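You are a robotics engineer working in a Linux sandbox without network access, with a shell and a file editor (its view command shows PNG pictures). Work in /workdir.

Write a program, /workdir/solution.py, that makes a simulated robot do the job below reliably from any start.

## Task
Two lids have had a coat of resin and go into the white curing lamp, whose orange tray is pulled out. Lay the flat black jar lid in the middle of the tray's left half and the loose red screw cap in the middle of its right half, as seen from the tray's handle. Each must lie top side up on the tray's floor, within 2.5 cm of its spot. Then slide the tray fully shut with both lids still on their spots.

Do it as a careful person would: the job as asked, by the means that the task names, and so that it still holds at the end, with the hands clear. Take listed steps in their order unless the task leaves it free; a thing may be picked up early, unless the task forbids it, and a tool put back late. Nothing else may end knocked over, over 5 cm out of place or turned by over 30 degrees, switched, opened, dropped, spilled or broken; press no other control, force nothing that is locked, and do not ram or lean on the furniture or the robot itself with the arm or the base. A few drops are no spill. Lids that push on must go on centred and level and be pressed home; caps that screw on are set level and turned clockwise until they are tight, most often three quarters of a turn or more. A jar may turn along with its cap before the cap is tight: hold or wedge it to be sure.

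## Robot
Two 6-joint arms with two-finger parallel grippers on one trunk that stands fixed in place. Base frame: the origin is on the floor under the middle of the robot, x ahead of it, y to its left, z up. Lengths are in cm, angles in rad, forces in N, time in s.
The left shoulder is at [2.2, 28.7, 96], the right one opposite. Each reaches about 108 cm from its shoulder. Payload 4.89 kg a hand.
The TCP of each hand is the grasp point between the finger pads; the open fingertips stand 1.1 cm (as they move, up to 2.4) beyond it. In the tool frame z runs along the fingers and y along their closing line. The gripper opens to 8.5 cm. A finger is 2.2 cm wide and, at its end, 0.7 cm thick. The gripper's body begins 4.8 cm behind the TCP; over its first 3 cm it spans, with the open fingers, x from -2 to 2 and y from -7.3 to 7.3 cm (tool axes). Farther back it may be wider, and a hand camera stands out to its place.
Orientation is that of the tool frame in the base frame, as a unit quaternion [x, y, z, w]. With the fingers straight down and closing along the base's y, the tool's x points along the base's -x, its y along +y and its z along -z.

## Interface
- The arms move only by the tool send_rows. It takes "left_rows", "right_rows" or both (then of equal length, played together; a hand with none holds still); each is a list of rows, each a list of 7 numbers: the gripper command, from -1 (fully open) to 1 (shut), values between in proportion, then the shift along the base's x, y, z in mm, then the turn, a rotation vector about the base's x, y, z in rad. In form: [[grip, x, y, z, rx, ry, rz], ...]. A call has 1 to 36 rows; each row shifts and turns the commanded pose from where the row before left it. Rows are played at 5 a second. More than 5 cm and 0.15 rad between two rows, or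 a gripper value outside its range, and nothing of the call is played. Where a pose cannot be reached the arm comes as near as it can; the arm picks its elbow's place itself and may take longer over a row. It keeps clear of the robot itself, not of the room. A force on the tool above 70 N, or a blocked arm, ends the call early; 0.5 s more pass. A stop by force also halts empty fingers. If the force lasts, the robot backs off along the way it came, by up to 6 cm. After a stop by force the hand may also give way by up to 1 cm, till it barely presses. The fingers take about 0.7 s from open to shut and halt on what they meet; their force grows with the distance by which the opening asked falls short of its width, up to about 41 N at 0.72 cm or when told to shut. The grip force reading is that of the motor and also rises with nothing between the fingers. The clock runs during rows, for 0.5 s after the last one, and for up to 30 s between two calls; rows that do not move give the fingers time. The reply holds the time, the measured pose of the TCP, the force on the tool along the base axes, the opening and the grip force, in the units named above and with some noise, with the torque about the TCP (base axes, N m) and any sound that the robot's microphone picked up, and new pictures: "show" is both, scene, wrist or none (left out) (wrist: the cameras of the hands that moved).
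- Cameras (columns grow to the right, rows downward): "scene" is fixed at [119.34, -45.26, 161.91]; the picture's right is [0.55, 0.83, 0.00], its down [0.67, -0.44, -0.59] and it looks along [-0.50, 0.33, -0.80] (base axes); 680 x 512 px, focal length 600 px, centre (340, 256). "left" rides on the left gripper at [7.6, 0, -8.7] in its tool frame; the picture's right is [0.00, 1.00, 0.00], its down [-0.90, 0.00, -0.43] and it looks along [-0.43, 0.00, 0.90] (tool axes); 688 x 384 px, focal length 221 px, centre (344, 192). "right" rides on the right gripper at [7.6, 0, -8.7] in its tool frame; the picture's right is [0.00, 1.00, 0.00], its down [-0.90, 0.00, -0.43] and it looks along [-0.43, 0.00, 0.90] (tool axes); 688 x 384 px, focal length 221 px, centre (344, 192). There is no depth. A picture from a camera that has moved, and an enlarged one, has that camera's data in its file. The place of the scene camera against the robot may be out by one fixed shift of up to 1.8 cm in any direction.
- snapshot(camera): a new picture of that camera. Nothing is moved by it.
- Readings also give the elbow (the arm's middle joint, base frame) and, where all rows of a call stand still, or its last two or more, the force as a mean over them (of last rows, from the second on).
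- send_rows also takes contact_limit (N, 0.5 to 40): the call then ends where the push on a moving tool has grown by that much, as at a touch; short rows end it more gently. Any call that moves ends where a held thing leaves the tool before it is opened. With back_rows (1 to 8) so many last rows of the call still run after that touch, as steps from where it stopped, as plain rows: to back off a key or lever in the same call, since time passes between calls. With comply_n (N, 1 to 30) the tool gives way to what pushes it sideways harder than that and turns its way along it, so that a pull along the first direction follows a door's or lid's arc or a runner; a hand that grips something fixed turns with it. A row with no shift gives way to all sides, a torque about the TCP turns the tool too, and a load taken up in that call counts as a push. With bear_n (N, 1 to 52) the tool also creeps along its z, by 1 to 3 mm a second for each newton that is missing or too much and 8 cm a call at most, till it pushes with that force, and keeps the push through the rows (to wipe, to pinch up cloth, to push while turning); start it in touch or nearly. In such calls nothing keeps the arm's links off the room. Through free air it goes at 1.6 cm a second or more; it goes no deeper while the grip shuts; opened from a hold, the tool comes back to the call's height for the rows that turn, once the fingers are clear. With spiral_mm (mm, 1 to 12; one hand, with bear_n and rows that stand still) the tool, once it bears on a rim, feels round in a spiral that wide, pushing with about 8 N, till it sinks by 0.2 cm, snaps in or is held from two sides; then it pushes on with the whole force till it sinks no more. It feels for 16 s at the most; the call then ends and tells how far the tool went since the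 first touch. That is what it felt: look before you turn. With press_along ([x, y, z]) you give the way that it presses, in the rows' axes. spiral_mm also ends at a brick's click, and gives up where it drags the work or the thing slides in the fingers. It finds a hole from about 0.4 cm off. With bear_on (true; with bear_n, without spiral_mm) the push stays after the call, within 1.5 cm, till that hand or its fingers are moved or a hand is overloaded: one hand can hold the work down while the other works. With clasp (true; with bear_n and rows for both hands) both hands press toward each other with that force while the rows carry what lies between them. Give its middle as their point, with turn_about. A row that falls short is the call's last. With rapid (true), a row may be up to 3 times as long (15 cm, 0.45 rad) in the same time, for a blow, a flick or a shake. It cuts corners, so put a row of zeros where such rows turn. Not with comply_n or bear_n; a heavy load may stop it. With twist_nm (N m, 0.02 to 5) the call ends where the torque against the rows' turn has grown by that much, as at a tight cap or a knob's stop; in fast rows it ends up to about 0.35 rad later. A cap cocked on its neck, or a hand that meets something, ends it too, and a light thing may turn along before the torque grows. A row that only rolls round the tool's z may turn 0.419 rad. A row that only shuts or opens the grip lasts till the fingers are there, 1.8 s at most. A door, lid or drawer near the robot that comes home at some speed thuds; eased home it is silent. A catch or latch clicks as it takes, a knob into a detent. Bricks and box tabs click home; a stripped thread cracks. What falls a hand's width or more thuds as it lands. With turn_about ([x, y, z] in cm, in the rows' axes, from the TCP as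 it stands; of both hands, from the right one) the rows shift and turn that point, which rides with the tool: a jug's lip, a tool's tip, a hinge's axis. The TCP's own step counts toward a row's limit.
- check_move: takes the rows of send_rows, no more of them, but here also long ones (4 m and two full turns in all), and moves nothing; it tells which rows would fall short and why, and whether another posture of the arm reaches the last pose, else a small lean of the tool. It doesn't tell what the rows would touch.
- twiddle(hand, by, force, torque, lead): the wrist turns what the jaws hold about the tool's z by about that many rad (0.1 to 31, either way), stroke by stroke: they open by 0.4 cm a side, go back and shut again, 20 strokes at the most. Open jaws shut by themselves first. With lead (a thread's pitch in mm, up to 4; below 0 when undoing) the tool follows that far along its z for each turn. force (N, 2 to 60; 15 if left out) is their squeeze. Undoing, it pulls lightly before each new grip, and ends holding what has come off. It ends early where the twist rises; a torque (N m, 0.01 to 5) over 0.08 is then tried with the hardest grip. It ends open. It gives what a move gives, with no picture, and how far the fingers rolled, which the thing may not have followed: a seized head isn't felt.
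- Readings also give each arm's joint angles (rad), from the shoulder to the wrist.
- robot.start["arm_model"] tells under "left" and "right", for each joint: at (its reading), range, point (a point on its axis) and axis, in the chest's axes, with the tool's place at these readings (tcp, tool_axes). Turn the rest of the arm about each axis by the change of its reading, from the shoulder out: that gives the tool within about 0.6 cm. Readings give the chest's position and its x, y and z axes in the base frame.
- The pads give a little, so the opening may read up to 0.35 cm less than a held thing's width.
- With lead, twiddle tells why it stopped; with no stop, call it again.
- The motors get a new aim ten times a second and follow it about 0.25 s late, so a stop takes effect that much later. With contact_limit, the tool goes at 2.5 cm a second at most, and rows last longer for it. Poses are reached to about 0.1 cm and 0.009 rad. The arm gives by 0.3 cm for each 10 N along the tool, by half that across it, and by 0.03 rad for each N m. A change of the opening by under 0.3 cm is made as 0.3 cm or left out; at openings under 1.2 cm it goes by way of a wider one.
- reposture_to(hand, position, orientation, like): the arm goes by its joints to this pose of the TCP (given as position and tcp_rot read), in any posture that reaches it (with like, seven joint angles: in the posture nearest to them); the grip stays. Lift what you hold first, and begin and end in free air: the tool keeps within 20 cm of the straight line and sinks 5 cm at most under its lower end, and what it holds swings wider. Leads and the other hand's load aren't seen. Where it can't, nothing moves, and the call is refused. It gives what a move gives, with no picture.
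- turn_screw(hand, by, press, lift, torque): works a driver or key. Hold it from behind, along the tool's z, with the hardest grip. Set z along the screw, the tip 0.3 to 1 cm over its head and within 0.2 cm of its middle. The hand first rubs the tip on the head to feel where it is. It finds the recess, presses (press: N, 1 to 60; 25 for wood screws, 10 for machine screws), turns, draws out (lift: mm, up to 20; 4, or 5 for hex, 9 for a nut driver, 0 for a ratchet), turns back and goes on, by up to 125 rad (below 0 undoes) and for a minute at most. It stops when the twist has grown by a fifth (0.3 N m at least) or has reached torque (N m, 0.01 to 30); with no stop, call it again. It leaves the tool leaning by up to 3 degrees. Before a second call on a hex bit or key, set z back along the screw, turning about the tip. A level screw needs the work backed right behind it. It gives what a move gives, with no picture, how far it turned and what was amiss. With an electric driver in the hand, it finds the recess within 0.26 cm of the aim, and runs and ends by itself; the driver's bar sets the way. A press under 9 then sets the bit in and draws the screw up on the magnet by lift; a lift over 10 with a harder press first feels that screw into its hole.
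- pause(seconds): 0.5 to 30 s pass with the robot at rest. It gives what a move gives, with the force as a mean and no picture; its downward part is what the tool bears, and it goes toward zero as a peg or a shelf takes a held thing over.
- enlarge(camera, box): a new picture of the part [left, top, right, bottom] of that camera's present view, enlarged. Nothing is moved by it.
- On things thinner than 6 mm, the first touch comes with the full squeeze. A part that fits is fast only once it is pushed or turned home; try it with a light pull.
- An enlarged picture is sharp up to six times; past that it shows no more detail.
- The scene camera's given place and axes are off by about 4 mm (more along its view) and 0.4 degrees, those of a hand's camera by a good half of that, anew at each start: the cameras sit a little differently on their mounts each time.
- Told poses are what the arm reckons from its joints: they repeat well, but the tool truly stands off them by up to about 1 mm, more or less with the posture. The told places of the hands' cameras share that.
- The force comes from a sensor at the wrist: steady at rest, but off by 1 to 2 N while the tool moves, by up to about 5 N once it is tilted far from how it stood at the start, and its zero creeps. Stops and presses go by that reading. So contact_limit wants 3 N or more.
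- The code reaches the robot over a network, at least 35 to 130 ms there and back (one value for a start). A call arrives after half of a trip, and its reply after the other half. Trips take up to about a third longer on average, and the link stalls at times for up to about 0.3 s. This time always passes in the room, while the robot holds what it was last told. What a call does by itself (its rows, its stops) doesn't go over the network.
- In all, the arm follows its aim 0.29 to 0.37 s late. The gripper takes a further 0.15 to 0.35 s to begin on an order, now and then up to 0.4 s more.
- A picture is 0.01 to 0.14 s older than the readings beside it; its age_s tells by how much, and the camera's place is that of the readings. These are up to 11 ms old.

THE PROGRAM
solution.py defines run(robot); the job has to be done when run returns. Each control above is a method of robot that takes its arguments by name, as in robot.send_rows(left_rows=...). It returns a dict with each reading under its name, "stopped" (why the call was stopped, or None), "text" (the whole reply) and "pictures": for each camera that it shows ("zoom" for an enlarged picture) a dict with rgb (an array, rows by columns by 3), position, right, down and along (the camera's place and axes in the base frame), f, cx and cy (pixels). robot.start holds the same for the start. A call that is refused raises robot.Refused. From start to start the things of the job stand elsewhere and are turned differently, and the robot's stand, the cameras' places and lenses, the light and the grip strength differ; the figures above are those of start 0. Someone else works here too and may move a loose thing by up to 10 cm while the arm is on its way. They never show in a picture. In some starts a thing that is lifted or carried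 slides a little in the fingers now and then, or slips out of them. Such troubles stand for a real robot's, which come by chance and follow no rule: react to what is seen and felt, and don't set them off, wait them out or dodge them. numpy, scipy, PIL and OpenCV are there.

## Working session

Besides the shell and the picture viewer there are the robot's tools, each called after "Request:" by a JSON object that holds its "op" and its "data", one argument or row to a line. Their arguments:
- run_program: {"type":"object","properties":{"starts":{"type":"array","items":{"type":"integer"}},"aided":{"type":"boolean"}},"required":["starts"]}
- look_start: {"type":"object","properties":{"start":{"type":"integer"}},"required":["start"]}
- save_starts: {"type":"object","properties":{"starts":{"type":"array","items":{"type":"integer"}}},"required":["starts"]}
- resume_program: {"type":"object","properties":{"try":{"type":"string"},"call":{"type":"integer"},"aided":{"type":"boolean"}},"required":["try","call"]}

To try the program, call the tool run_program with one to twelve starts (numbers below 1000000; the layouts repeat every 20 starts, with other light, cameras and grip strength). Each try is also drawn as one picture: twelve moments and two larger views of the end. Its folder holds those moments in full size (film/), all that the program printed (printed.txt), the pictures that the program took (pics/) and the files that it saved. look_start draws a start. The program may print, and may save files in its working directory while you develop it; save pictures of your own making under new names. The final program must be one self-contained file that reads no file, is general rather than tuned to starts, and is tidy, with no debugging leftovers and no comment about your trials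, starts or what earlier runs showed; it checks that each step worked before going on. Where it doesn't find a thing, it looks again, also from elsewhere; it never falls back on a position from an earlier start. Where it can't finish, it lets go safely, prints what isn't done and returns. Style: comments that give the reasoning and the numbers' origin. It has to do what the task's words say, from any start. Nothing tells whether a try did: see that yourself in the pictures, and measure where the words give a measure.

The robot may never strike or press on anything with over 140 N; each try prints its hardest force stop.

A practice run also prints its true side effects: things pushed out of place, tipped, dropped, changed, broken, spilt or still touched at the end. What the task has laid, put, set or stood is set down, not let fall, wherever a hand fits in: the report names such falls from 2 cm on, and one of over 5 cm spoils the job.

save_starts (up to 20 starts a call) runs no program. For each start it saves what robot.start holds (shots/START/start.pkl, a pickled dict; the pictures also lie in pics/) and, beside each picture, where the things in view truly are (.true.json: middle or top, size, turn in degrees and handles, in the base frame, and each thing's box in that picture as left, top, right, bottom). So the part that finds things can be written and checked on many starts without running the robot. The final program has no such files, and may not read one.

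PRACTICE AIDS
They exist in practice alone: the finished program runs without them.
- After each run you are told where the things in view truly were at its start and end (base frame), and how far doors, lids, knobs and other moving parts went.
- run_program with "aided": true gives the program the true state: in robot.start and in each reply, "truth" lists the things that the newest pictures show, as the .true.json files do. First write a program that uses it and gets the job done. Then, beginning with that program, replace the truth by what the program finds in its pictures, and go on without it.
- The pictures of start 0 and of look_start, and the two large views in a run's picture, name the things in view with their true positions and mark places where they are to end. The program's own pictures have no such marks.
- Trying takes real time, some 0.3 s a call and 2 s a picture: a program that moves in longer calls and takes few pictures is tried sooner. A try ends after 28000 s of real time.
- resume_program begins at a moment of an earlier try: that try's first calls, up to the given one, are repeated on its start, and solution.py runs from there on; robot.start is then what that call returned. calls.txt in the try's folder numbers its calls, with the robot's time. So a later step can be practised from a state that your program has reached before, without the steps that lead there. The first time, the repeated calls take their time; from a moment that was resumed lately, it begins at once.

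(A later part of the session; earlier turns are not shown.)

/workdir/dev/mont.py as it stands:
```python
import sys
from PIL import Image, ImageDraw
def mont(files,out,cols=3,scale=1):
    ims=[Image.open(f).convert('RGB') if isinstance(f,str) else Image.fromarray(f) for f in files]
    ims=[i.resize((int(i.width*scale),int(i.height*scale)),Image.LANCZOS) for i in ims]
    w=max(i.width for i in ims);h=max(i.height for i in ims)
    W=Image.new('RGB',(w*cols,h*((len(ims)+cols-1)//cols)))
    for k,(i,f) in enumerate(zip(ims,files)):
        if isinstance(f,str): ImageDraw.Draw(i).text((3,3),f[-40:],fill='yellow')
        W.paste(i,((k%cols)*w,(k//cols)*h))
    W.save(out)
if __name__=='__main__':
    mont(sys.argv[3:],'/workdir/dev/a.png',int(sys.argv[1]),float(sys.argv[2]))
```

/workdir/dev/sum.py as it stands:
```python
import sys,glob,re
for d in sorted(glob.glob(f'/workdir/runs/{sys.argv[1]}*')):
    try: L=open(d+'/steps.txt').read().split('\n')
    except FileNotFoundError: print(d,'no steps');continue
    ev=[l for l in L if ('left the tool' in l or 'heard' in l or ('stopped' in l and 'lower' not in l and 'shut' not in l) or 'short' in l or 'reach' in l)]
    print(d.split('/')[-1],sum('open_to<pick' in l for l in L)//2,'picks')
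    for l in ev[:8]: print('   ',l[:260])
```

Request:
{"op": "run_program", "data": {
  "starts": [23,27,28,29,30,31,32,33,34,35,36,37],
  "aided": true
}}

```text
start 23: the program ran to its end; ended at 96 s after 53 calls; force stops 0; side effects: none; picture: runs/007_start23/film.png
truly, at the start (base frame, cm): jar lid middle [77.0, -5.0, 78.7], turned -90.0 degrees; curing lamp tray top [100.9, -12.0, 79.3], turned -90.0 degrees; resin canister cap middle [80.0, -19.0, 79.0], turned -90.0 degrees; curing lamp drawer middle [98.2, -12.0, 80.8], slid to 12.5 (shut 0.0, open 12.5); spray bottle middle [40.0, 18.0, 91.5], turned -70.0 degrees; wax tin middle [52.0, 3.0, 79.2], turned -90.0 degrees; sanding block middle [68.0, -25.0, 79.5], turned -10.0 degrees; resin coaster middle [68.0, 2.0, 78.4], turned -50.0 degrees; cotton cloth middle [36.2, -19.2, 78.1], its own corners [[23.1, -7.5, 78.1], [24.3, -31.4, 78.1], [48.5, -30.4, 78.1], [47.3, -6.5, 78.1]], 100% lying open; felt polishing pad middle [54.0, -9.0, 80.2], turned -90.0 degrees; dosing cup middle [44.0, 35.0, 82.1], turned -90.0 degrees; resin coaster middle [67.0, -11.0, 78.4], turned -10.0 degrees; stirring stick middle [32.0, 4.0, 78.1], turned -87.0 degrees; stirring stick middle [28.5, 4.0, 78.1], turned -91.0 degrees; coaster mould middle [86.0, 30.0, 79.1], turned -90.0 degrees; stirring stick middle [25.0, 4.0, 78.1], turned -95.0 degrees
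truly, at the end (base frame, cm): jar lid middle [113.8, -8.0, 80.2], turned -100.0 degrees; curing lamp tray top [113.4, -12.0, 79.3], turned -90.0 degrees; resin canister cap middle [113.9, -15.8, 80.5], turned -94.0 degrees; curing lamp drawer middle [110.7, -12.0, 80.8], slid to -0.0 (shut 0.0, open 12.5); start key middle [111.0, -16.5, 87.5], slid to -0.0 (shut 0.0, open 0.2); curing lamp middle [115.0, -12.0, 82.7], turned -90.0 degrees; spirit level middle [102.0, 3.0, 80.0], turned -2.0 degrees; resin coaster middle [67.0, -11.0, 78.4], turned -10.0 degrees; sanding block middle [68.0, -25.0, 79.5], turned -10.0 degrees; resin coaster middle [68.0, 2.0, 78.4], turned -50.0 degrees; dosing cup middle [44.0, 35.0, 82.1], turned -90.0 degrees; latex glove middle [56.9, 62.8, 84.6]; glove box middle [57.3, 61.9, 81.3], turned -84.0 degrees; spray bottle middle [40.0, 18.0, 91.5], turned -70.0 degrees; coaster mould middle [99.0, 29.0, 79.1], turned -90.0 degrees; coaster mould middle [113.0, 27.5, 79.1], turned -90.0 degrees
truly, parts that move: curing lamp drawer slides from 0 (shut) to 125 (open) mm: 125 at the start, -0 to 125 on the way, -0 at the end; start key slides from 0 (shut) to 2 (open) mm: -0 at the start, -0 to -0 on the way, -0 at the end
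Done: both lids lie on their spots and the tray is shut.

start 27: the program ran to its end; ended at 93 s after 53 calls; force stops 0; side effects: none; picture: runs/007_start27/film.png
truly, at the start (base frame, cm): jar lid middle [77.0, -5.0, 78.7], turned -90.0 degrees; curing lamp tray top [100.9, -12.0, 79.3], turned -90.0 degrees; resin canister cap middle [80.0, -19.0, 79.0], turned -90.0 degrees; curing lamp drawer middle [98.2, -12.0, 80.8], slid to 12.5 (shut 0.0, open 12.5); spray bottle trigger middle [38.7, 21.4, 100.5], turned to -0.0 degrees (shut 0.0, open 20.0); spray bottle middle [40.0, 18.0, 91.5], turned -70.0 degrees; dosing cup middle [44.0, 35.0, 82.1], turned -90.0 degrees; sanding block middle [68.0, -25.0, 79.5], turned -10.0 degrees; wax tin middle [52.0, 3.0, 79.2], turned -90.0 degrees; resin coaster middle [68.0, 2.0, 78.4], turned -50.0 degrees; coaster mould middle [86.0, 30.0, 79.1], turned -90.0 degrees; sponge middle [30.0, 33.0, 79.6]; felt polishing pad middle [54.0, -9.0, 80.2], turned -90.0 degrees; resin coaster middle [67.0, -11.0, 78.4], turned -10.0 degrees; stirring stick middle [32.0, 4.0, 78.1], turned -87.0 degrees; stirring stick middle [28.5, 4.0, 78.1], turned -91.0 degrees
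truly, at the end (base frame, cm): jar lid middle [114.0, -8.1, 80.2], turned -91.0 degrees; resin canister cap middle [113.9, -15.9, 80.5], turned -94.0 degrees; curing lamp drawer middle [110.7, -12.0, 80.8], slid to -0.0 (shut 0.0, open 12.5); start key middle [111.0, -16.5, 87.5], slid to -0.0 (shut 0.0, open 0.2); curing lamp middle [115.0, -12.0, 82.7], turned -90.0 degrees; spirit level middle [102.0, 3.0, 80.0], turned -2.0 degrees; spray bottle trigger middle [38.7, 21.4, 100.5], turned to -0.0 degrees (shut 0.0, open 20.0); resin coaster middle [67.0, -11.0, 78.4], turned -10.0 degrees; sanding block middle [68.0, -25.0, 79.5], turned -10.0 degrees; resin coaster middle [68.0, 2.0, 78.4], turned -50.0 degrees; latex glove middle [56.9, 62.8, 84.6]; dosing cup middle [44.0, 35.0, 82.1], turned -90.0 degrees; latex glove middle [55.9, 65.6, 85.3]; glove box middle [57.3, 61.9, 81.3], turned -84.0 degrees; spray bottle middle [40.0, 18.0, 91.5], turned -70.0 degrees; coaster mould middle [99.0, 29.0, 79.1], turned -90.0 degrees
truly, parts that move: curing lamp drawer slides from 0 (shut) to 125 (open) mm: 125 at the start, -0 to 125 on the way, -0 at the end; spray bottle trigger turns from 0 (shut) to 20 (open) degrees: -0 at the start, -0 to -0 on the way, -0 at the end; start key slides from 0 (shut) to 2 (open) mm: -0 at the start, -0 to -0 on the way, -0 at the end
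Done: both lids lie on their spots and the tray is shut.

start 28: the program ran to its end; ended at 94 s after 53 calls; force stops 0; side effects: none; picture: runs/007_start28/film.png
truly, at the start (base frame, cm): jar lid middle [77.0, -5.0, 78.7], turned -90.0 degrees; curing lamp tray top [100.9, -12.0, 79.3], turned -90.0 degrees; resin canister cap middle [80.0, -19.0, 79.0], turned -90.0 degrees; curing lamp drawer middle [98.2, -12.0, 80.8], slid to 12.5 (shut 0.0, open 12.5); resin coaster middle [68.0, 2.0, 78.4], turned -50.0 degrees; sanding block middle [68.0, -25.0, 79.5], turned -10.0 degrees; spray bottle trigger middle [38.7, 21.4, 100.5], turned to -0.0 degrees (shut 0.0, open 20.0); wax tin middle [52.0, 3.0, 79.2], turned -90.0 degrees; spray bottle middle [40.0, 18.0, 91.5], turned -70.0 degrees; coaster mould middle [86.0, 30.0, 79.1], turned -90.0 degrees; resin coaster middle [67.0, -11.0, 78.4], turned -10.0 degrees; felt polishing pad middle [54.0, -9.0, 80.2], turned -90.0 degrees; dosing cup middle [44.0, 35.0, 82.1], turned -90.0 degrees; cotton cloth middle [36.2, -19.2, 78.1], its own corners [[23.1, -7.5, 78.1], [24.3, -31.4, 78.1], [48.5, -30.4, 78.1], [47.3, -6.5, 78.1]], 100% lying open; coaster mould middle [99.0, 29.0, 79.1], turned -90.0 degrees; spirit level middle [102.0, 3.0, 80.0], turned -2.0 degrees
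truly, at the end (base frame, cm): jar lid middle [113.9, -7.9, 80.2], turned -90.0 degrees; resin canister cap middle [113.9, -15.7, 80.5], turned -87.0 degrees; curing lamp drawer middle [110.7, -12.0, 80.8], slid to -0.0 (shut 0.0, open 12.5); start key middle [111.0, -16.5, 87.5], slid to -0.0 (shut 0.0, open 0.2); curing lamp middle [115.0, -12.0, 82.7], turned -90.0 degrees; spirit level middle [102.0, 3.0, 80.0], turned -2.0 degrees; resin coaster middle [67.0, -11.0, 78.4], turned -10.0 degrees; sanding block middle [68.0, -25.0, 79.5], turned -10.0 degrees; resin coaster middle [68.0, 2.0, 78.4], turned -50.0 degrees; spray bottle trigger middle [38.7, 21.4, 100.5], turned to -0.0 degrees (shut 0.0, open 20.0); glove box middle [57.3, 61.9, 81.3], turned -84.0 degrees; dosing cup middle [44.0, 35.0, 82.1], turned -90.0 degrees; coaster mould middle [86.0, 30.0, 79.1], turned -90.0 degrees; coaster mould middle [99.0, 29.0, 79.1], turned -90.0 degrees; coaster mould middle [113.0, 27.5, 79.1], turned -90.0 degrees; spray bottle middle [40.0, 18.0, 91.5], turned -70.0 degrees
truly, parts that move: curing lamp drawer slides from 0 (shut) to 125 (open) mm: 125 at the start, -0 to 125 on the way, -0 at the end; spray bottle trigger turns from 0 (shut) to 20 (open) degrees: -0 at the start, -0 to -0 on the way, -0 at the end; start key slides from 0 (shut) to 2 (open) mm: -0 at the start, -0 to -0 on the way, -0 at the end
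Done: both lids lie on their spots and the tray is shut.

start 29: the program ran to its end; ended at 97 s after 53 calls; force stops 0; side effects: none; picture: runs/007_start29/film.png
truly, at the start (base frame, cm): jar lid middle [77.0, -5.0, 78.7], turned -90.0 degrees; curing lamp tray top [100.9, -12.0, 79.3], turned -90.0 degrees; resin canister cap middle [80.0, -19.0, 79.0], turned -90.0 degrees; curing lamp drawer middle [98.2, -12.0, 80.8], slid to 12.5 (shut 0.0, open 12.5); sanding block middle [68.0, -25.0, 79.5], turned -10.0 degrees; spray bottle trigger middle [38.7, 21.4, 100.5], turned to -0.0 degrees (shut 0.0, open 20.0); spray bottle middle [40.0, 18.0, 91.5], turned -70.0 degrees; resin coaster middle [68.0, 2.0, 78.4], turned -50.0 degrees; cotton cloth middle [36.2, -19.2, 78.1], its own corners [[23.1, -7.5, 78.1], [24.3, -31.4, 78.1], [48.5, -30.4, 78.1], [47.3, -6.5, 78.1]], 100% lying open; felt polishing pad middle [54.0, -9.0, 80.2], turned -90.0 degrees; wax tin middle [52.0, 3.0, 79.2], turned -90.0 degrees; coaster mould middle [86.0, 30.0, 79.1], turned -90.0 degrees; resin coaster middle [67.0, -11.0, 78.4], turned -10.0 degrees; dosing cup middle [44.0, 35.0, 82.1], turned -90.0 degrees; coaster mould middle [99.0, 29.0, 79.1], turned -90.0 degrees; sponge middle [30.0, 33.0, 79.6]
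truly, at the end (base frame, cm): jar lid middle [113.9, -7.9, 80.2], turned -101.0 degrees; resin canister cap middle [113.9, -15.8, 80.5], turned -94.0 degrees; curing lamp drawer middle [110.7, -12.0, 80.8], slid to -0.0 (shut 0.0, open 12.5); start key middle [111.0, -16.5, 87.5], slid to -0.0 (shut 0.0, open 0.2); curing lamp middle [115.0, -12.0, 82.7], turned -90.0 degrees; spirit level middle [102.0, 3.0, 80.0], turned -2.0 degrees; resin coaster middle [67.0, -11.0, 78.4], turned -10.0 degrees; sanding block middle [68.0, -25.0, 79.5], turned -10.0 degrees; resin coaster middle [68.0, 2.0, 78.4], turned -50.0 degrees; spray bottle trigger middle [38.7, 21.4, 100.5], turned to -0.0 degrees (shut 0.0, open 20.0); latex glove middle [56.9, 62.8, 84.6]; latex glove middle [55.9, 65.6, 85.3]; glove box middle [57.3, 61.9, 81.3], turned -84.0 degrees; dosing cup middle [44.0, 35.0, 82.1], turned -90.0 degrees; coaster mould middle [86.0, 30.0, 79.1], turned -90.0 degrees; coaster mould middle [99.0, 29.0, 79.1], turned -90.0 degrees
truly, parts that move: curing lamp drawer slides from 0 (shut) to 125 (open) mm: 125 at the start, -0 to 125 on the way, -0 at the end; spray bottle trigger turns from 0 (shut) to 20 (open) degrees: -0 at the start, -0 to -0 on the way, -0 at the end; start key slides from 0 (shut) to 2 (open) mm: -0 at the start, -0 to -0 on the way, -0 at the end
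Done: both lids lie on their spots and the tray is shut.

start 30: the program ran to its end; ended at 92 s after 53 calls; force stops 0; side effects: none; picture: runs/007_start30/film.png
truly, at the start (base frame, cm): jar lid middle [77.0, -5.0, 78.7], turned -90.0 degrees; curing lamp tray top [100.9, -12.0, 79.3], turned -90.0 degrees; resin canister cap middle [80.0, -19.0, 79.0], turned -90.0 degrees; curing lamp drawer middle [98.2, -12.0, 80.8], slid to 12.5 (shut 0.0, open 12.5); spray bottle trigger middle [38.8, 21.4, 100.5], turned to -0.0 degrees (shut 0.0, open 20.0); spray bottle middle [40.0, 18.0, 91.5], turned -70.0 degrees; sanding block middle [68.0, -25.0, 79.5], turned -10.0 degrees; felt polishing pad middle [54.0, -9.0, 80.2], turned -90.0 degrees; wax tin middle [52.0, 3.0, 79.2], turned -90.0 degrees; resin coaster middle [67.0, -11.0, 78.4], turned -10.0 degrees; dosing cup middle [44.0, 35.0, 82.1], turned -90.0 degrees; cotton cloth middle [36.2, -19.2, 78.1], its own corners [[23.1, -7.5, 78.1], [24.3, -31.4, 78.1], [48.5, -30.4, 78.1], [47.3, -6.5, 78.1]], 100% lying open; resin coaster middle [68.0, 2.0, 78.4], turned -50.0 degrees; stirring stick middle [32.0, 4.0, 78.1], turned -87.0 degrees; sponge middle [30.0, 33.0, 79.6]; stirring stick middle [28.5, 4.0, 78.1], turned -91.0 degrees
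truly, at the end (base frame, cm): jar lid middle [113.8, -8.1, 80.2], turned -99.0 degrees; resin canister cap middle [113.9, -15.9, 80.5], turned -94.0 degrees; curing lamp drawer middle [110.7, -12.0, 80.8], slid to -0.0 (shut 0.0, open 12.5); start key middle [111.0, -16.5, 87.5], slid to -0.0 (shut 0.0, open 0.2); curing lamp middle [115.0, -12.0, 82.7], turned -90.0 degrees; spirit level middle [102.0, 3.0, 80.0], turned -2.0 degrees; spray bottle trigger middle [38.8, 21.4, 100.5], turned to -0.0 degrees (shut 0.0, open 20.0); resin coaster middle [67.0, -11.0, 78.4], turned -10.0 degrees; dosing cup middle [44.0, 35.0, 82.1], turned -90.0 degrees; sanding block middle [68.0, -25.0, 79.5], turned -10.0 degrees; resin coaster middle [68.0, 2.0, 78.4], turned -50.0 degrees; latex glove middle [56.9, 62.8, 84.6]; latex glove middle [56.0, 65.6, 85.3]; spray bottle middle [40.0, 18.0, 91.5], turned -70.0 degrees; glove box middle [57.3, 61.9, 81.3], turned -84.0 degrees; sponge middle [30.0, 33.0, 79.6]
truly, parts that move: curing lamp drawer slides from 0 (shut) to 125 (open) mm: 125 at the start, -0 to 125 on the way, -0 at the end; spray bottle trigger turns from 0 (shut) to 20 (open) degrees: -0 at the start, -0 to -0 on the way, -0 at the end; start key slides from 0 (shut) to 2 (open) mm: -0 at the start, -0 to -0 on the way, -0 at the end
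Done: both lids lie on their spots and the tray is shut.

start 31: the program ran to its end; ended at 91 s after 53 calls; force stops 0; side effects: none; picture: runs/007_start31/film.png
truly, at the start (base frame, cm): jar lid middle [77.0, -10.0, 78.7], turned -90.0 degrees; curing lamp tray top [100.9, -17.0, 79.3], turned -90.0 degrees; resin canister cap middle [80.0, -24.0, 79.0], turned -90.0 degrees; curing lamp drawer middle [98.2, -17.0, 80.8], slid to 12.5 (shut 0.0, open 12.5); spray bottle trigger middle [38.7, 16.4, 100.5], turned to -0.0 degrees (shut 0.0, open 20.0); spray bottle middle [40.0, 13.0, 91.5], turned -70.0 degrees; wax tin middle [52.0, -2.0, 79.2], turned -90.0 degrees; sanding block middle [68.0, -30.0, 79.5], turned -10.0 degrees; dosing cup middle [44.0, 30.0, 82.1], turned -90.0 degrees; resin coaster middle [68.0, -3.0, 78.4], turned -50.0 degrees; cotton cloth middle [36.2, -24.2, 78.1], its own corners [[23.1, -12.5, 78.1], [24.3, -36.4, 78.1], [48.5, -35.4, 78.1], [47.3, -11.5, 78.1]], 100% lying open; felt polishing pad middle [54.0, -14.0, 80.2], turned -90.0 degrees; stirring stick middle [32.0, -1.0, 78.1], turned -87.0 degrees; resin coaster middle [67.0, -16.0, 78.4], turned -10.0 degrees; stirring stick middle [28.5, -1.0, 78.1], turned -91.0 degrees; sponge middle [30.0, 28.0, 79.6]
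truly, at the end (base frame, cm): jar lid middle [114.0, -13.0, 80.2], turned -90.0 degrees; curing lamp tray top [113.4, -17.0, 79.3], turned -90.0 degrees; resin canister cap middle [114.0, -20.7, 80.5], turned -87.0 degrees; curing lamp drawer middle [110.7, -17.0, 80.8], slid to -0.0 (shut 0.0, open 12.5); start key middle [111.0, -21.5, 87.5], slid to -0.0 (shut 0.0, open 0.2); curing lamp middle [115.0, -17.0, 82.7], turned -90.0 degrees; spirit level middle [102.0, -2.0, 80.0], turned -2.0 degrees; spray bottle trigger middle [38.7, 16.4, 100.5], turned to -0.0 degrees (shut 0.0, open 20.0); latex glove middle [56.9, 57.8, 84.6]; resin coaster middle [67.0, -16.0, 78.4], turned -10.0 degrees; latex glove middle [56.0, 60.6, 85.3]; sanding block middle [68.0, -30.0, 79.5], turned -10.0 degrees; glove box middle [57.3, 56.9, 81.3], turned -84.0 degrees; resin coaster middle [68.0, -3.0, 78.4], turned -50.0 degrees; dosing cup middle [44.0, 30.0, 82.1], turned -90.0 degrees; spray bottle middle [40.0, 13.0, 91.5], turned -70.0 degrees
truly, parts that move: curing lamp drawer slides from 0 (shut) to 125 (open) mm: 125 at the start, -0 to 125 on the way, -0 at the end; spray bottle trigger turns from 0 (shut) to 20 (open) degrees: -0 at the start, -0 to -0 on the way, -0 at the end; start key slides from 0 (shut) to 2 (open) mm: -0 at the start, -0 to -0 on the way, -0 at the end
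Done: both lids lie on their spots and the tray is shut.

start 32: the program ran to its end; ended at 95 s after 53 calls; force stops 0; side effects: none; picture: runs/007_start32/film.png
truly, at the start (base frame, cm): jar lid middle [77.0, -10.0, 78.7], turned -90.0 degrees; curing lamp tray top [100.9, -17.0, 79.3], turned -90.0 degrees; resin canister cap middle [80.0, -24.0, 79.0], turned -90.0 degrees; curing lamp drawer middle [98.2, -17.0, 80.8], slid to 12.5 (shut 0.0, open 12.5); spray bottle trigger middle [38.7, 16.4, 100.5], turned to -0.0 degrees (shut 0.0, open 20.0); sanding block middle [68.0, -30.0, 79.5], turned -10.0 degrees; spray bottle middle [40.0, 13.0, 91.5], turned -70.0 degrees; felt polishing pad middle [54.0, -14.0, 80.2], turned -90.0 degrees; resin coaster middle [67.0, -16.0, 78.4], turned -10.0 degrees; cotton cloth middle [36.2, -24.2, 78.1], its own corners [[23.1, -12.5, 78.1], [24.3, -36.4, 78.1], [48.5, -35.4, 78.1], [47.3, -11.5, 78.1]], 100% lying open; wax tin middle [52.0, -2.0, 79.2], turned -90.0 degrees; resin coaster middle [68.0, -3.0, 78.4], turned -50.0 degrees; dosing cup middle [44.0, 30.0, 82.1], turned -90.0 degrees; coaster mould middle [86.0, 25.0, 79.1], turned -90.0 degrees; stirring stick middle [32.0, -1.0, 78.1], turned -87.0 degrees
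truly, at the end (base frame, cm): jar lid middle [113.9, -13.0, 80.2], turned -90.0 degrees; curing lamp tray top [113.4, -17.0, 79.3], turned -90.0 degrees; resin canister cap middle [113.9, -20.7, 80.5], turned -90.0 degrees; curing lamp drawer middle [110.7, -17.0, 80.8], slid to -0.0 (shut 0.0, open 12.5); start key middle [111.0, -21.5, 87.5], slid to -0.0 (shut 0.0, open 0.2); curing lamp middle [115.0, -17.0, 82.7], turned -90.0 degrees; spirit level middle [102.0, -2.0, 80.0], turned -2.0 degrees; latex glove middle [56.9, 57.8, 84.6]; resin coaster middle [67.0, -16.0, 78.4], turned -10.0 degrees; latex glove middle [55.9, 60.6, 85.3]; sanding block middle [68.0, -30.0, 79.5], turned -10.0 degrees; spray bottle trigger middle [38.7, 16.4, 100.5], turned to -0.0 degrees (shut 0.0, open 20.0); glove box middle [57.3, 56.9, 81.3], turned -84.0 degrees; resin coaster middle [68.0, -3.0, 78.4], turned -50.0 degrees; dosing cup middle [44.0, 30.0, 82.1], turned -90.0 degrees; coaster mould middle [99.0, 24.0, 79.1], turned -90.0 degrees
truly, parts that move: curing lamp drawer slides from 0 (shut) to 125 (open) mm: 125 at the start, -0 to 125 on the way, -0 at the end; spray bottle trigger turns from 0 (shut) to 20 (open) degrees: -0 at the start, -0 to -0 on the way, -0 at the end; start key slides from 0 (shut) to 2 (open) mm: -0 at the start, -0 to -0 on the way, -0 at the end
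Done: both lids lie on their spots and the tray is shut.

start 33: the program ran to its end; ended at 100 s after 53 calls; force stops 0; side effects: none; picture: runs/007_start33/film.png
truly, at the start (base frame, cm): jar lid middle [82.0, -10.0, 78.7], turned -90.0 degrees; curing lamp tray top [105.9, -17.0, 79.3], turned -90.0 degrees; resin canister cap middle [85.0, -24.0, 79.0], turned -90.0 degrees; curing lamp drawer middle [103.2, -17.0, 80.8], slid to 12.5 (shut 0.0, open 12.5); spray bottle trigger middle [43.7, 16.4, 100.5], turned to -0.0 degrees (shut 0.0, open 20.0); spray bottle middle [45.0, 13.0, 91.5], turned -70.0 degrees; cotton cloth middle [41.2, -24.2, 78.1], its own corners [[28.1, -12.5, 78.1], [29.3, -36.4, 78.1], [53.5, -35.4, 78.1], [52.3, -11.5, 78.1]], 100% lying open; felt polishing pad middle [59.0, -14.0, 80.2], turned -90.0 degrees; wax tin middle [57.0, -2.0, 79.2], turned -90.0 degrees; sanding block middle [73.0, -30.0, 79.5], turned -10.0 degrees; dosing cup middle [49.0, 30.0, 82.1], turned -90.0 degrees; resin coaster middle [72.0, -16.0, 78.4], turned -10.0 degrees; stirring stick middle [37.0, -1.0, 78.1], turned -87.0 degrees; resin coaster middle [73.0, -3.0, 78.4], turned -50.0 degrees; stirring stick middle [33.5, -1.0, 78.1], turned -91.0 degrees; sponge middle [35.0, 28.0, 79.6]
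truly, at the end (base frame, cm): jar lid middle [118.9, -12.9, 80.2], turned -90.0 degrees; curing lamp tray top [118.4, -17.0, 79.3], turned -90.0 degrees; resin canister cap middle [119.0, -20.7, 80.5], turned -88.0 degrees; curing lamp drawer middle [115.7, -17.0, 80.8], slid to -0.0 (shut 0.0, open 12.5); start key middle [116.0, -21.5, 87.5], slid to -0.0 (shut 0.0, open 0.2); curing lamp middle [120.0, -17.0, 82.7], turned -90.0 degrees; spirit level middle [107.0, -2.0, 80.0], turned -2.0 degrees; spray bottle trigger middle [43.7, 16.4, 100.5], turned to -0.0 degrees (shut 0.0, open 20.0); resin coaster middle [72.0, -16.0, 78.4], turned -10.0 degrees; latex glove middle [61.9, 57.8, 84.6]; latex glove middle [60.9, 60.6, 85.3]; dosing cup middle [49.0, 30.0, 82.1], turned -90.0 degrees; sanding block middle [73.0, -30.0, 79.5], turned -10.0 degrees; resin coaster middle [73.0, -3.0, 78.4], turned -50.0 degrees; glove box middle [62.3, 56.9, 81.3], turned -84.0 degrees; spray bottle middle [45.0, 13.0, 91.5], turned -70.0 degrees
truly, parts that move: curing lamp drawer slides from 0 (shut) to 125 (open) mm: 125 at the start, -0 to 125 on the way, -0 at the end; spray bottle trigger turns from 0 (shut) to 20 (open) degrees: -0 at the start, -0 to -0 on the way, -0 at the end; start key slides from 0 (shut) to 2 (open) mm: -0 at the start, -0 to -0 on the way, -0 at the end
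Done: both lids lie on their spots and the tray is shut.

start 34: the program ran to its end; ended at 92 s after 53 calls; force stops 0; side effects: none; picture: runs/007_start34/film.png
truly, at the start (base frame, cm): jar lid middle [77.0, -5.0, 78.7], turned -90.0 degrees; curing lamp tray top [100.9, -12.0, 79.3], turned -90.0 degrees; resin canister cap middle [80.0, -19.0, 79.0], turned -90.0 degrees; curing lamp drawer middle [98.2, -12.0, 80.8], slid to 12.5 (shut 0.0, open 12.5); resin coaster middle [68.0, 2.0, 78.4], turned -50.0 degrees; spray bottle trigger middle [38.8, 21.4, 100.5], turned to -0.0 degrees (shut 0.0, open 20.0); sanding block middle [68.0, -25.0, 79.5], turned -10.0 degrees; spray bottle middle [40.0, 18.0, 91.5], turned -70.0 degrees; wax tin middle [52.0, 3.0, 79.2], turned -90.0 degrees; felt polishing pad middle [54.0, -9.0, 80.2], turned -90.0 degrees; cotton cloth middle [36.2, -19.2, 78.1], its own corners [[23.1, -7.5, 78.1], [24.3, -31.4, 78.1], [48.5, -30.4, 78.1], [47.3, -6.5, 78.1]], 100% lying open; resin coaster middle [67.0, -11.0, 78.4], turned -10.0 degrees; dosing cup middle [44.0, 35.0, 82.1], turned -90.0 degrees; coaster mould middle [86.0, 30.0, 79.1], turned -90.0 degrees; stirring stick middle [32.0, 4.0, 78.1], turned -87.0 degrees; sponge middle [30.0, 33.0, 79.6]
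truly, at the end (base frame, cm): jar lid middle [113.9, -7.9, 80.2], turned -90.0 degrees; resin canister cap middle [113.9, -15.7, 80.5], turned -94.0 degrees; curing lamp drawer middle [110.7, -12.0, 80.8], slid to -0.0 (shut 0.0, open 12.5); start key middle [111.0, -16.5, 87.5], slid to -0.0 (shut 0.0, open 0.2); curing lamp middle [115.0, -12.0, 82.7], turned -90.0 degrees; spirit level middle [102.0, 3.0, 80.0], turned -2.0 degrees; resin coaster middle [67.0, -11.0, 78.4], turned -10.0 degrees; spray bottle trigger middle [38.8, 21.4, 100.5], turned to -0.0 degrees (shut 0.0, open 20.0); sanding block middle [68.0, -25.0, 79.5], turned -10.0 degrees; resin coaster middle [68.0, 2.0, 78.4], turned -50.0 degrees; dosing cup middle [44.0, 35.0, 82.1], turned -90.0 degrees; glove box middle [57.3, 61.9, 81.3], turned -84.0 degrees; coaster mould middle [99.0, 29.0, 79.1], turned -90.0 degrees; spray bottle middle [40.0, 18.0, 91.5], turned -70.0 degrees; coaster mould middle [86.0, 30.0, 79.1], turned -90.0 degrees; coaster mould middle [113.0, 27.5, 79.1], turned -90.0 degrees
truly, parts that move: curing lamp drawer slides from 0 (shut) to 125 (open) mm: 125 at the start, -0 to 125 on the way, -0 at the end; spray bottle trigger turns from 0 (shut) to 20 (open) degrees: -0 at the start, -0 to -0 on the way, -0 at the end; start key slides from 0 (shut) to 2 (open) mm: -0 at the start, -0 to -0 on the way, -0 at the end
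Done: both lids lie on their spots and the tray is shut.

start 35: the program ran to its end; ended at 95 s after 53 calls; force stops 0; side effects: none; picture: runs/007_start35/film.png
truly, at the start (base frame, cm): jar lid middle [77.0, -5.0, 78.7], turned -90.0 degrees; curing lamp tray top [100.9, -12.0, 79.3], turned -90.0 degrees; resin canister cap middle [80.0, -19.0, 79.0], turned -90.0 degrees; curing lamp drawer middle [98.2, -12.0, 80.8], slid to 12.5 (shut 0.0, open 12.5); spray bottle middle [40.0, 18.0, 91.5], turned -70.0 degrees; sanding block middle [68.0, -25.0, 79.5], turned -10.0 degrees; dosing cup middle [44.0, 35.0, 82.1], turned -90.0 degrees; wax tin middle [52.0, 3.0, 79.2], turned -90.0 degrees; felt polishing pad middle [54.0, -9.0, 80.2], turned -90.0 degrees; resin coaster middle [68.0, 2.0, 78.4], turned -50.0 degrees; resin coaster middle [67.0, -11.0, 78.4], turned -10.0 degrees; cotton cloth middle [36.2, -19.2, 78.1], its own corners [[23.1, -7.5, 78.1], [24.3, -31.4, 78.1], [48.5, -30.4, 78.1], [47.3, -6.5, 78.1]], 100% lying open; coaster mould middle [86.0, 30.0, 79.1], turned -90.0 degrees; sponge middle [30.0, 33.0, 79.6]; stirring stick middle [32.0, 4.0, 78.1], turned -87.0 degrees; glove box middle [57.3, 61.9, 81.3], turned -84.0 degrees
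truly, at the end (base frame, cm): jar lid middle [114.0, -8.0, 80.2], turned -90.0 degrees; resin canister cap middle [113.8, -15.8, 80.5], turned -94.0 degrees; curing lamp drawer middle [110.7, -12.0, 80.8], slid to -0.0 (shut 0.0, open 12.5); start key middle [111.0, -16.5, 87.5], slid to -0.0 (shut 0.0, open 0.2); curing lamp middle [115.0, -12.0, 82.7], turned -90.0 degrees; spirit level middle [102.0, 3.0, 80.0], turned -2.0 degrees; spray bottle trigger middle [38.8, 21.4, 100.5], turned to -0.0 degrees (shut 0.0, open 20.0); resin coaster middle [67.0, -11.0, 78.4], turned -10.0 degrees; sanding block middle [68.0, -25.0, 79.5], turned -10.0 degrees; resin coaster middle [68.0, 2.0, 78.4], turned -50.0 degrees; latex glove middle [56.9, 62.8, 84.6]; dosing cup middle [44.0, 35.0, 82.1], turned -90.0 degrees; latex glove middle [56.0, 65.6, 85.3]; glove box middle [57.3, 61.9, 81.3], turned -84.0 degrees; spray bottle middle [40.0, 18.0, 91.5], turned -70.0 degrees; coaster mould middle [99.0, 29.0, 79.1], turned -90.0 degrees
truly, parts that move: curing lamp drawer slides from 0 (shut) to 125 (open) mm: 125 at the start, -0 to 125 on the way, -0 at the end; start key slides from 0 (shut) to 2 (open) mm: -0 at the start, -0 to -0 on the way, -0 at the end; spray bottle trigger turns from 0 (shut) to 20 (open) degrees: -0 at the start, -0 to -0 on the way, -0 at the end
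Done: both lids lie on their spots and the tray is shut.

start 36: the program ran to its end; ended at 96 s after 53 calls; force stops 0; side effects: none; picture: runs/007_start36/film.png
truly, at the start (base frame, cm): jar lid middle [77.0, -5.0, 78.7], turned -90.0 degrees; curing lamp tray top [100.9, -12.0, 79.3], turned -90.0 degrees; resin canister cap middle [80.0, -19.0, 79.0], turned -90.0 degrees; curing lamp drawer middle [98.2, -12.0, 80.8], slid to 12.5 (shut 0.0, open 12.5); sanding block middle [68.0, -25.0, 79.5], turned -10.0 degrees; coaster mould middle [86.0, 30.0, 79.1], turned -90.0 degrees; spray bottle trigger middle [38.7, 21.4, 100.5], turned to -0.0 degrees (shut 0.0, open 20.0); resin coaster middle [68.0, 2.0, 78.4], turned -50.0 degrees; spray bottle middle [40.0, 18.0, 91.5], turned -70.0 degrees; dosing cup middle [44.0, 35.0, 82.1], turned -90.0 degrees; wax tin middle [52.0, 3.0, 79.2], turned -90.0 degrees; resin coaster middle [67.0, -11.0, 78.4], turned -10.0 degrees; coaster mould middle [99.0, 29.0, 79.1], turned -90.0 degrees; felt polishing pad middle [54.0, -9.0, 80.2], turned -90.0 degrees; cotton cloth middle [36.2, -19.2, 78.1], its own corners [[23.1, -7.5, 78.1], [24.3, -31.4, 78.1], [48.5, -30.4, 78.1], [47.3, -6.5, 78.1]], 100% lying open; spirit level middle [102.0, 3.0, 80.0], turned -2.0 degrees
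truly, at the end (base frame, cm): jar lid middle [113.9, -8.0, 80.2], turned -90.0 degrees; resin canister cap middle [113.9, -15.9, 80.5], turned -94.0 degrees; curing lamp drawer middle [110.7, -12.0, 80.8], slid to -0.0 (shut 0.0, open 12.5); start key middle [111.0, -16.5, 87.5], slid to -0.0 (shut 0.0, open 0.2); curing lamp middle [115.0, -12.0, 82.7], turned -90.0 degrees; spirit level middle [102.0, 3.0, 80.0], turned -2.0 degrees; resin coaster middle [67.0, -11.0, 78.4], turned -10.0 degrees; sanding block middle [68.0, -25.0, 79.5], turned -10.0 degrees; resin coaster middle [68.0, 2.0, 78.4], turned -50.0 degrees; latex glove middle [56.9, 62.8, 84.6]; spray bottle trigger middle [38.7, 21.4, 100.5], turned to -0.0 degrees (shut 0.0, open 20.0); glove box middle [57.3, 61.9, 81.3], turned -84.0 degrees; coaster mould middle [86.0, 30.0, 79.1], turned -90.0 degrees; dosing cup middle [44.0, 35.0, 82.1], turned -90.0 degrees; coaster mould middle [99.0, 29.0, 79.1], turned -90.0 degrees; coaster mould middle [113.0, 27.5, 79.1], turned -90.0 degrees
truly, parts that move: curing lamp drawer slides from 0 (shut) to 125 (open) mm: 125 at the start, -0 to 125 on the way, -0 at the end; spray bottle trigger turns from 0 (shut) to 20 (open) degrees: -0 at the start, -0 to -0 on the way, -0 at the end; start key slides from 0 (shut) to 2 (open) mm: -0 at the start, -0 to -0 on the way, -0 at the end
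Done: both lids lie on their spots and the tray is shut.

start 37: the program ran to its end; ended at 95 s after 53 calls; force stops 0; side effects: none; picture: runs/007_start37/film.png
truly, at the start (base frame, cm): jar lid middle [77.0, -10.0, 78.7], turned -90.0 degrees; curing lamp tray top [100.9, -17.0, 79.3], turned -90.0 degrees; resin canister cap middle [80.0, -24.0, 79.0], turned -90.0 degrees; curing lamp drawer middle [98.2, -17.0, 80.8], slid to 12.5 (shut 0.0, open 12.5); spray bottle middle [40.0, 13.0, 91.5], turned -70.0 degrees; wax tin middle [52.0, -2.0, 79.2], turned -90.0 degrees; resin coaster middle [68.0, -3.0, 78.4], turned -50.0 degrees; sanding block middle [68.0, -30.0, 79.5], turned -10.0 degrees; felt polishing pad middle [54.0, -14.0, 80.2], turned -90.0 degrees; dosing cup middle [44.0, 30.0, 82.1], turned -90.0 degrees; stirring stick middle [32.0, -1.0, 78.1], turned -87.0 degrees; resin coaster middle [67.0, -16.0, 78.4], turned -10.0 degrees; stirring stick middle [28.5, -1.0, 78.1], turned -91.0 degrees; stirring stick middle [25.0, -1.0, 78.1], turned -95.0 degrees; coaster mould middle [86.0, 25.0, 79.1], turned -90.0 degrees; cotton cloth middle [36.2, -24.2, 78.1], its own corners [[23.1, -12.5, 78.1], [24.3, -36.4, 78.1], [48.5, -35.4, 78.1], [47.3, -11.5, 78.1]], 100% lying open
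truly, at the end (base frame, cm): jar lid middle [113.9, -13.1, 80.2], turned -90.0 degrees; resin canister cap middle [113.8, -20.9, 80.5], turned -91.0 degrees; curing lamp drawer middle [110.7, -17.0, 80.8], slid to -0.0 (shut 0.0, open 12.5); start key middle [111.0, -21.5, 87.5], slid to -0.0 (shut 0.0, open 0.2); curing lamp middle [115.0, -17.0, 82.7], turned -90.0 degrees; spirit level middle [102.0, -2.0, 80.0], turned -2.0 degrees; latex glove middle [56.9, 57.8, 84.6]; resin coaster middle [67.0, -16.0, 78.4], turned -10.0 degrees; sanding block middle [68.0, -30.0, 79.5], turned -10.0 degrees; glove box middle [57.3, 56.9, 81.3], turned -84.0 degrees; resin coaster middle [68.0, -3.0, 78.4], turned -50.0 degrees; dosing cup middle [44.0, 30.0, 82.1], turned -90.0 degrees; spray bottle middle [40.0, 13.0, 91.5], turned -70.0 degrees; coaster mould middle [99.0, 24.0, 79.1], turned -90.0 degrees; coaster mould middle [113.0, 22.5, 79.1], turned -90.0 degrees
truly, parts that move: curing lamp drawer slides from 0 (shut) to 125 (open) mm: 125 at the start, -0 to 125 on the way, -0 at the end; start key slides from 0 (shut) to 2 (open) mm: -0 at the start, -0 to -0 on the way, -0 at the end
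Done: both lids lie on their spots and the tray is shut.
```

```bash
cd /workdir; python3 dev/sum.py 007; for d in runs/007*; do echo $d $(grep -E "travel<put|lower<put" $d/steps.txt | sed -E 's/.*gap ([0-9.]+).*/\1/' | tr '\n' ' '); done; grep -h "# hollow" runs/007*/steps.txt | awk '{print $3,$NF}' | sort -k1,1 -k2,2g | awk '{a[$1]=a[$1]" "$2} END{for(k in a){n=split(a[k],b," "); print k,b[1],b[2],b[n-1],b[n]}}'; grep -h "# find" runs/007*/steps.txt | awk '{print $NF,$3}' | sort -g | head -8
```

```text
007_start23 2 picks
    92.6 move<shut [101.56, -11.89, 84.84] gap 0.0 F[-0.3, -1.7, 3.4] [([113.8, -8.0, 80.2], 0), ([113.9, -15.8, 80.5], 0), -0.0] ['heard: thud', 'stopped in row 13 (right hand): the force on the tool changed by as much as']
007_start27 2 picks
007_start28 2 picks
007_start29 2 picks
    93.2 move<shut [101.6, -11.78, 84.96] gap 0.0 F[-0.2, 2.1, 0.4] [([113.9, -7.9, 80.2], 0), ([113.9, -15.8, 80.5], 0), -0.0] ['heard: thud', 'stopped in row 14 (right hand): the force on the tool changed by as much as']
007_start30 2 picks
007_start31 2 picks
007_start32 2 picks
007_start33 2 picks
007_start34 2 picks
    88.8 move<shut [101.59, -11.89, 84.93] gap 0.0 F[-2.7, 0.3, 1.7] [([113.9, -7.9, 80.2], 0), ([113.9, -15.7, 80.5], 0), -0.0] ['heard: thud', 'stopped in row 14 (right hand): the force on the tool changed by as much as']
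007_start35 2 picks
007_start36 2 picks
007_start37 2 picks
runs/007_start23 4.99 4.99 4.99 5.07 5.07 5.07
runs/007_start27 5.09 5.09 5.09 5.09 5.09 5.09
runs/007_start28 5.08 5.08 5.08 5.05 5.05 5.05
runs/007_start29 5.0 5.0 5.0 5.08 5.08 5.08
runs/007_start30 5.0 5.0 5.0 5.08 5.08 5.08
runs/007_start31 5.08 5.08 5.08 5.08 5.08 5.08
runs/007_start32 5.08 5.08 5.08 5.08 5.08 5.08
runs/007_start33 5.07 5.07 5.07 5.07 5.07 5.07
runs/007_start34 5.09 5.09 5.09 5.09 5.09 5.09
runs/007_start35 5.08 5.08 5.08 5.08 5.08 5.08
runs/007_start36 5.08 5.08 5.08 5.08 5.08 5.08
runs/007_start37 5.08 5.08 5.08 5.08 5.08 5.08
red -0.04 -0.04 0.00 0.00
black 0.00 0.00 0.05 0.06
0.71 red
0.71 red
0.73 red
0.73 red
0.73 red
0.74 red
0.74 red
0.74 red
```

```bash
cd /workdir && for s in 23 29 30; do grep -E "open_to<pick|put" runs/007_start$s/steps.txt | sed -n 2,7p | cut -c1-150; grep shut runs/007_start$s/steps.txt | sed -n 4,5p | cut -c1-190; done; cat dev/show.py; cat dev/aided_flip.py
```

```text
28.3 open_to<pick<bring [76.57, -5.0, 80.36] gap 5.07 F[0.0, -0.7, 1.5] [([77.0, -4.9, 78.8], 0), ([80.0, -19.0, 79.0], 0), 12.5] 
32.5 move<travel<put [100.33, -8.08, 90.01] gap 4.99 F[0.4, -1.1, 0.6] [([100.7, -8.0, 88.5], 1), ([80.0, -19.0, 79.0], 0), 12.5] 
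36.4 move<lower<put [101.02, -8.02, 82.59] gap 4.99 F[0.0, -1.1, 1.1] [([101.3, -8.0, 81.1], 1), ([80.0, -19.0, 79.0], 0), 12.5] 
39.2 move<lower<put [101.0, -8.03, 81.69] gap 4.99 F[0.8, 0.3, 1.3] [([101.3, -8.0, 80.2], 0), ([80.0, -19.0, 79.0], 0), 12.5] ['stopped in row 11 (ri
40.7 open_to<put<bring [101.0, -8.03, 81.69] gap 5.88 F[0.6, 0.2, 0.4] [([101.3, -8.0, 80.2], 0), ([80.0, -19.0, 79.0], 0), 12.5] 
42.8 move<put<bring [100.39, -8.02, 90.0] gap 5.88 F[0.8, 0.1, 0.2] [([101.3, -8.0, 80.2], 0), ([80.0, -19.0, 79.0], 0), 12.5] 
89.4 move<shut [100.68, -11.93, 84.78] gap 0.0 F[-0.1, -2.2, 1.8] [([113.0, -8.0, 80.2], 0), ([113.1, -15.8, 80.5], 0), 0.82] 
92.6 move<shut [101.56, -11.89, 84.84] gap 0.0 F[-0.3, -1.7, 3.4] [([113.8, -8.0, 80.2], 0), ([113.9, -15.8, 80.5], 0), -0.0] ['heard: thud', 'stopped in row 13 (right hand): the force on th
29.4 open_to<pick<bring [76.52, -4.98, 80.58] gap 5.08 F[0.4, 0.9, 0.4] [([77.0, -5.0, 78.8], 0), ([80.0, -19.0, 79.0], 0), 12.5] 
32.9 move<travel<put [100.33, -7.95, 90.05] gap 5.0 F[0.1, 0.7, -0.2] [([100.8, -8.0, 88.3], 3), ([80.0, -19.0, 79.0], 0), 12.5] 
36.8 move<lower<put [100.89, -7.91, 82.76] gap 5.0 F[0.0, 0.9, 0.4] [([101.4, -7.9, 81.0], 3), ([80.0, -19.0, 79.0], 0), 12.5] 
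39.4 move<lower<put [100.96, -7.9, 82.04] gap 5.0 F[0.2, 0.7, 1.6] [([101.4, -7.9, 80.3], 3), ([80.0, -19.0, 79.0], 0), 12.44] ['stopped in row 10 (ri
40.9 open_to<put<bring [100.96, -7.91, 82.04] gap 5.89 F[0.1, 0.6, 0.4] [([101.4, -7.9, 80.2], 0), ([80.0, -19.0, 79.0], 0), 12.44] 
43.1 move<put<bring [100.28, -7.98, 90.13] gap 5.89 F[-0.5, 0.8, -0.3] [([101.4, -7.9, 80.2], 0), ([80.0, -19.0, 79.0], 0), 12.44] 
89.9 move<shut [100.68, -11.73, 84.91] gap 0.0 F[-0.4, 1.7, 0.6] [([113.0, -7.9, 80.2], 0), ([113.0, -15.8, 80.5], 0), 0.9] 
93.2 move<shut [101.6, -11.78, 84.96] gap 0.0 F[-0.2, 2.1, 0.4] [([113.9, -7.9, 80.2], 0), ([113.9, -15.8, 80.5], 0), -0.0] ['heard: thud', 'stopped in row 14 (right hand): the force on the 
28.1 open_to<pick<bring [76.52, -5.05, 80.47] gap 5.08 F[0.0, 0.0, -0.6] [([77.0, -5.1, 78.8], 0), ([80.0, -19.0, 79.0], 0), 12.5] 
31.5 move<travel<put [100.28, -8.12, 90.17] gap 5.0 F[0.1, 0.4, -0.5] [([100.7, -8.1, 88.5], 0), ([80.0, -19.0, 79.0], 0), 12.5] 
35.3 move<lower<put [100.9, -8.13, 82.68] gap 5.0 F[0.0, 0.3, -0.6] [([101.3, -8.1, 81.0], 0), ([80.0, -19.0, 79.0], 0), 12.5] 
38.3 move<lower<put [100.92, -8.1, 81.83] gap 5.0 F[0.3, 0.4, 0.1] [([101.3, -8.1, 80.2], 0), ([80.0, -19.0, 79.0], 0), 12.49] ['stopped in row 12 (ri
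39.7 open_to<put<bring [100.92, -8.1, 81.83] gap 5.92 F[-0.1, 0.6, -0.5] [([101.3, -8.1, 80.2], 0), ([80.0, -19.0, 79.0], 0), 12.49] 
41.8 move<put<bring [100.25, -8.09, 90.17] gap 5.92 F[0.2, 0.4, -0.9] [([101.3, -8.1, 80.2], 0), ([80.0, -19.0, 79.0], 0), 12.49] 
85.8 move<shut [100.57, -12.15, 84.95] gap 0.0 F[-0.9, 0.8, 0.2] [([112.8, -8.1, 80.2], 0), ([112.9, -15.9, 80.5], 0), 0.99] 
89.2 move<shut [101.64, -11.98, 85.03] gap 0.0 F[-0.8, 0.6, -0.2] [([113.8, -8.1, 80.2], 0), ([113.9, -15.9, 80.5], 0), -0.0] ['stopped in row 14 (right hand): the force on the tool changed 
import pickle,sys
sys.path.insert(0,'/workdir/dev')
from mont import mont
L=pickle.load(open(sys.argv[1]+'/log.pkl','rb'))
cam=sys.argv[2];tags=sys.argv[3].split(',');box=list(map(int,sys.argv[6].split(','))) if len(sys.argv)>6 else [0,0,999,999]
mont([r['pictures'][cam]['rgb'][box[1]:box[3],box[0]:box[2]] for t,r in L if cam in r.get('pictures',{}) and (t in tags or tags==['all'])],'/workdir/dev/a.png',int(sys.argv[4]),float(sys.argv[5]))
import numpy as np, pickle
from scipy.spatial.transform import Rotation as Rot
D=np.diag([-1.,1,-1])
def ori(az,tilt,roll=180):
    return Rot.from_euler('z',az,degrees=True)*Rot.from_euler('y',-tilt,degrees=True)*Rot.from_matrix(D)*Rot.from_euler('z',roll,degrees=True)
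def run(robot):
    log=[];txt=[]
    try: job(robot,log,txt)
    finally:
        pickle.dump(log,open('log.pkl','wb'));open('steps.txt','w').write('\n'.join(txt))
def job(robot,log,txt):
    st={'r':robot.start,'g':-1}
    T={t['name']:t for t in robot.start['truth']}
    log.append(('start',robot.start))
    def rows(p,R,step):
        r=st['r'];p0=np.array(r['right_position']);R0=Rot.from_quat(r['right_tcp_rot'])
        d=np.array(p)-p0;w=(R*R0.inv()).as_rotvec()
        n=int(max(1,np.ceil(np.linalg.norm(d)/step),np.ceil(np.linalg.norm(w)/.12)))
        return [[st['g'],*(d*10/n),*(w/n)]]*n
    def rep(tag,r):
        st['r']=r;log.append((tag,r))
        T.update({t['name']:t for t in r['truth']})
        txt.append(' '.join(map(str,(tag,r['t'],r['right_position'],'gap',r['right_finger_gap'],r['right_grasp_force'],[(T[n]['centre'],T[n]['tilt']) for n in ('jar lid','resin canister cap')],[l[:110] for l in r['text'].split('\n') if not l.startswith(('left','right','chest','t:'))]))))
        return r
    def move(tag,p,R,show='none',step=3,**k):
        return rep(tag,robot.send_rows(right_rows=rows(p,R,step)+[[st['g'],0,0,0,0,0,0]]*1,show=show,**k))
    def grip(w,show='none'):
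        st['g']=1-2*w/8.5
        return rep('grip',robot.send_rows(right_rows=[[st['g'],0,0,0,0,0,0]]*2,show=show))
    r=robot.start
    move('up',[60,-35,110],Rot.from_quat(r['right_tcp_rot']))
    rep('rep',robot.reposture_to(hand='right',position=[70,-25,108],orientation=ori(-5,30).as_quat().tolist(),like=[0.1,0.5,0,1.5,2.4,1.6,-2.9]))
    H=np.array(T['curing lamp drawer']['handles'][0])
    rep('left',robot.send_rows(left_rows=[[-1,0,0,30,0,0,0]]*4+[[-1,0,40,0,0,0,0]]*6))
    def tcp(c,h,az,tilt):
        u=np.array([np.cos(np.radians(az)),np.sin(np.radians(az)),0]);t=np.radians(tilt)
        low=2.05*np.cos(t)+1.1*abs(np.sin(t))
        ahead=2.05*np.sin(t)-1.1*np.cos(t)*np.sign(t)+0.8*np.sign(t)*np.cos(2*t)
        return c-u*ahead+[0,0,-h/2+low+.22]
    az=-82
    for name,side,h in (('jar lid',1,1.5),('resin canister cap',-1,2.1)):
        c=np.array(T[name]['centre']);c[2]=78+h/2
        A,B=ori(az,55),ori(az,-35)
        a=A.inv().apply(tcp(c,h,az,55)-c);b=B.inv().apply(tcp(c,h,az,-35)-c)
        e=np.array([c[0],c[1],78+2.55]);Z=np.array([0,0,1.])
        grip(7)
        move('above',c+A.apply(a)+12*Z,ori(az,20))
        move('above',c+A.apply(a)+5*Z,A,'both')
        move('down',c+A.apply(a),A,'both',contact_limit=5)
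        grip(4.2)
        move('lift',e+A.apply(a)+1.5*Z,A)
        move('turn',e+B.apply(a)+1.5*Z,B)
        move('set',e+B.apply(a)-.3*Z,B,'both',step=.12,contact_limit=3)
        grip(6.2,'wrist')
        move('regrip',e+A.apply(b),A,'both')
        grip(4.2)
        move('lift',e+A.apply(b)+1.5*Z,A)
        move('turn',e+B.apply(b)+1.5*Z,B)
        move('low',c+B.apply(b)+.7*Z,B,contact_limit=4)
        move('set',c+B.apply(b)-.3*Z,B,'both',step=.1,contact_limit=3)
        grip(7)
        move('up',c+B.apply(b)+8*Z,B)
        R=ori(-4,28)
        move('hover',c+[-.5,0,8],R,'wrist')
    grip(8.5)
    move('survey',H+[-17,0,22],ori(-3,32),'both')
    for name,side,h in (('jar lid',1,1.5),('resin canister cap',-1,2.1)):
        grip(7)
        c=np.array(T[name]['centre']);g=np.array([c[0]-.5,c[1],80.55])
        move('hover',g+[-6,0,6],R,'wrist')
        move('hover',g+[0,0,6],R,'wrist')
        move('down',g,R,'wrist',contact_limit=5)
        grip(4.2)
        r=move('lift',[g[0],g[1],90.5],R,'wrist',step=2)
        t=H+[9.8,4*side,0];t[2]=79.4+2.55
        r=move('over',[t[0]-.5,t[1],90.5],R,'wrist',step=2)
        r=move('low',t+[0,0,1],R,'wrist',contact_limit=5)
        move('set',t+[0,0,-.4],R,step=.1,contact_limit=3)
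        grip(6.2)
        move('up',t+[-1,0,9],R,'wrist',step=1.5)
    grip(8.5)
    move('check',H+[3,0,9],ori(-4,35),'both')
    move('panel',H+[-5,0,9],ori(-3,45),'wrist')
```

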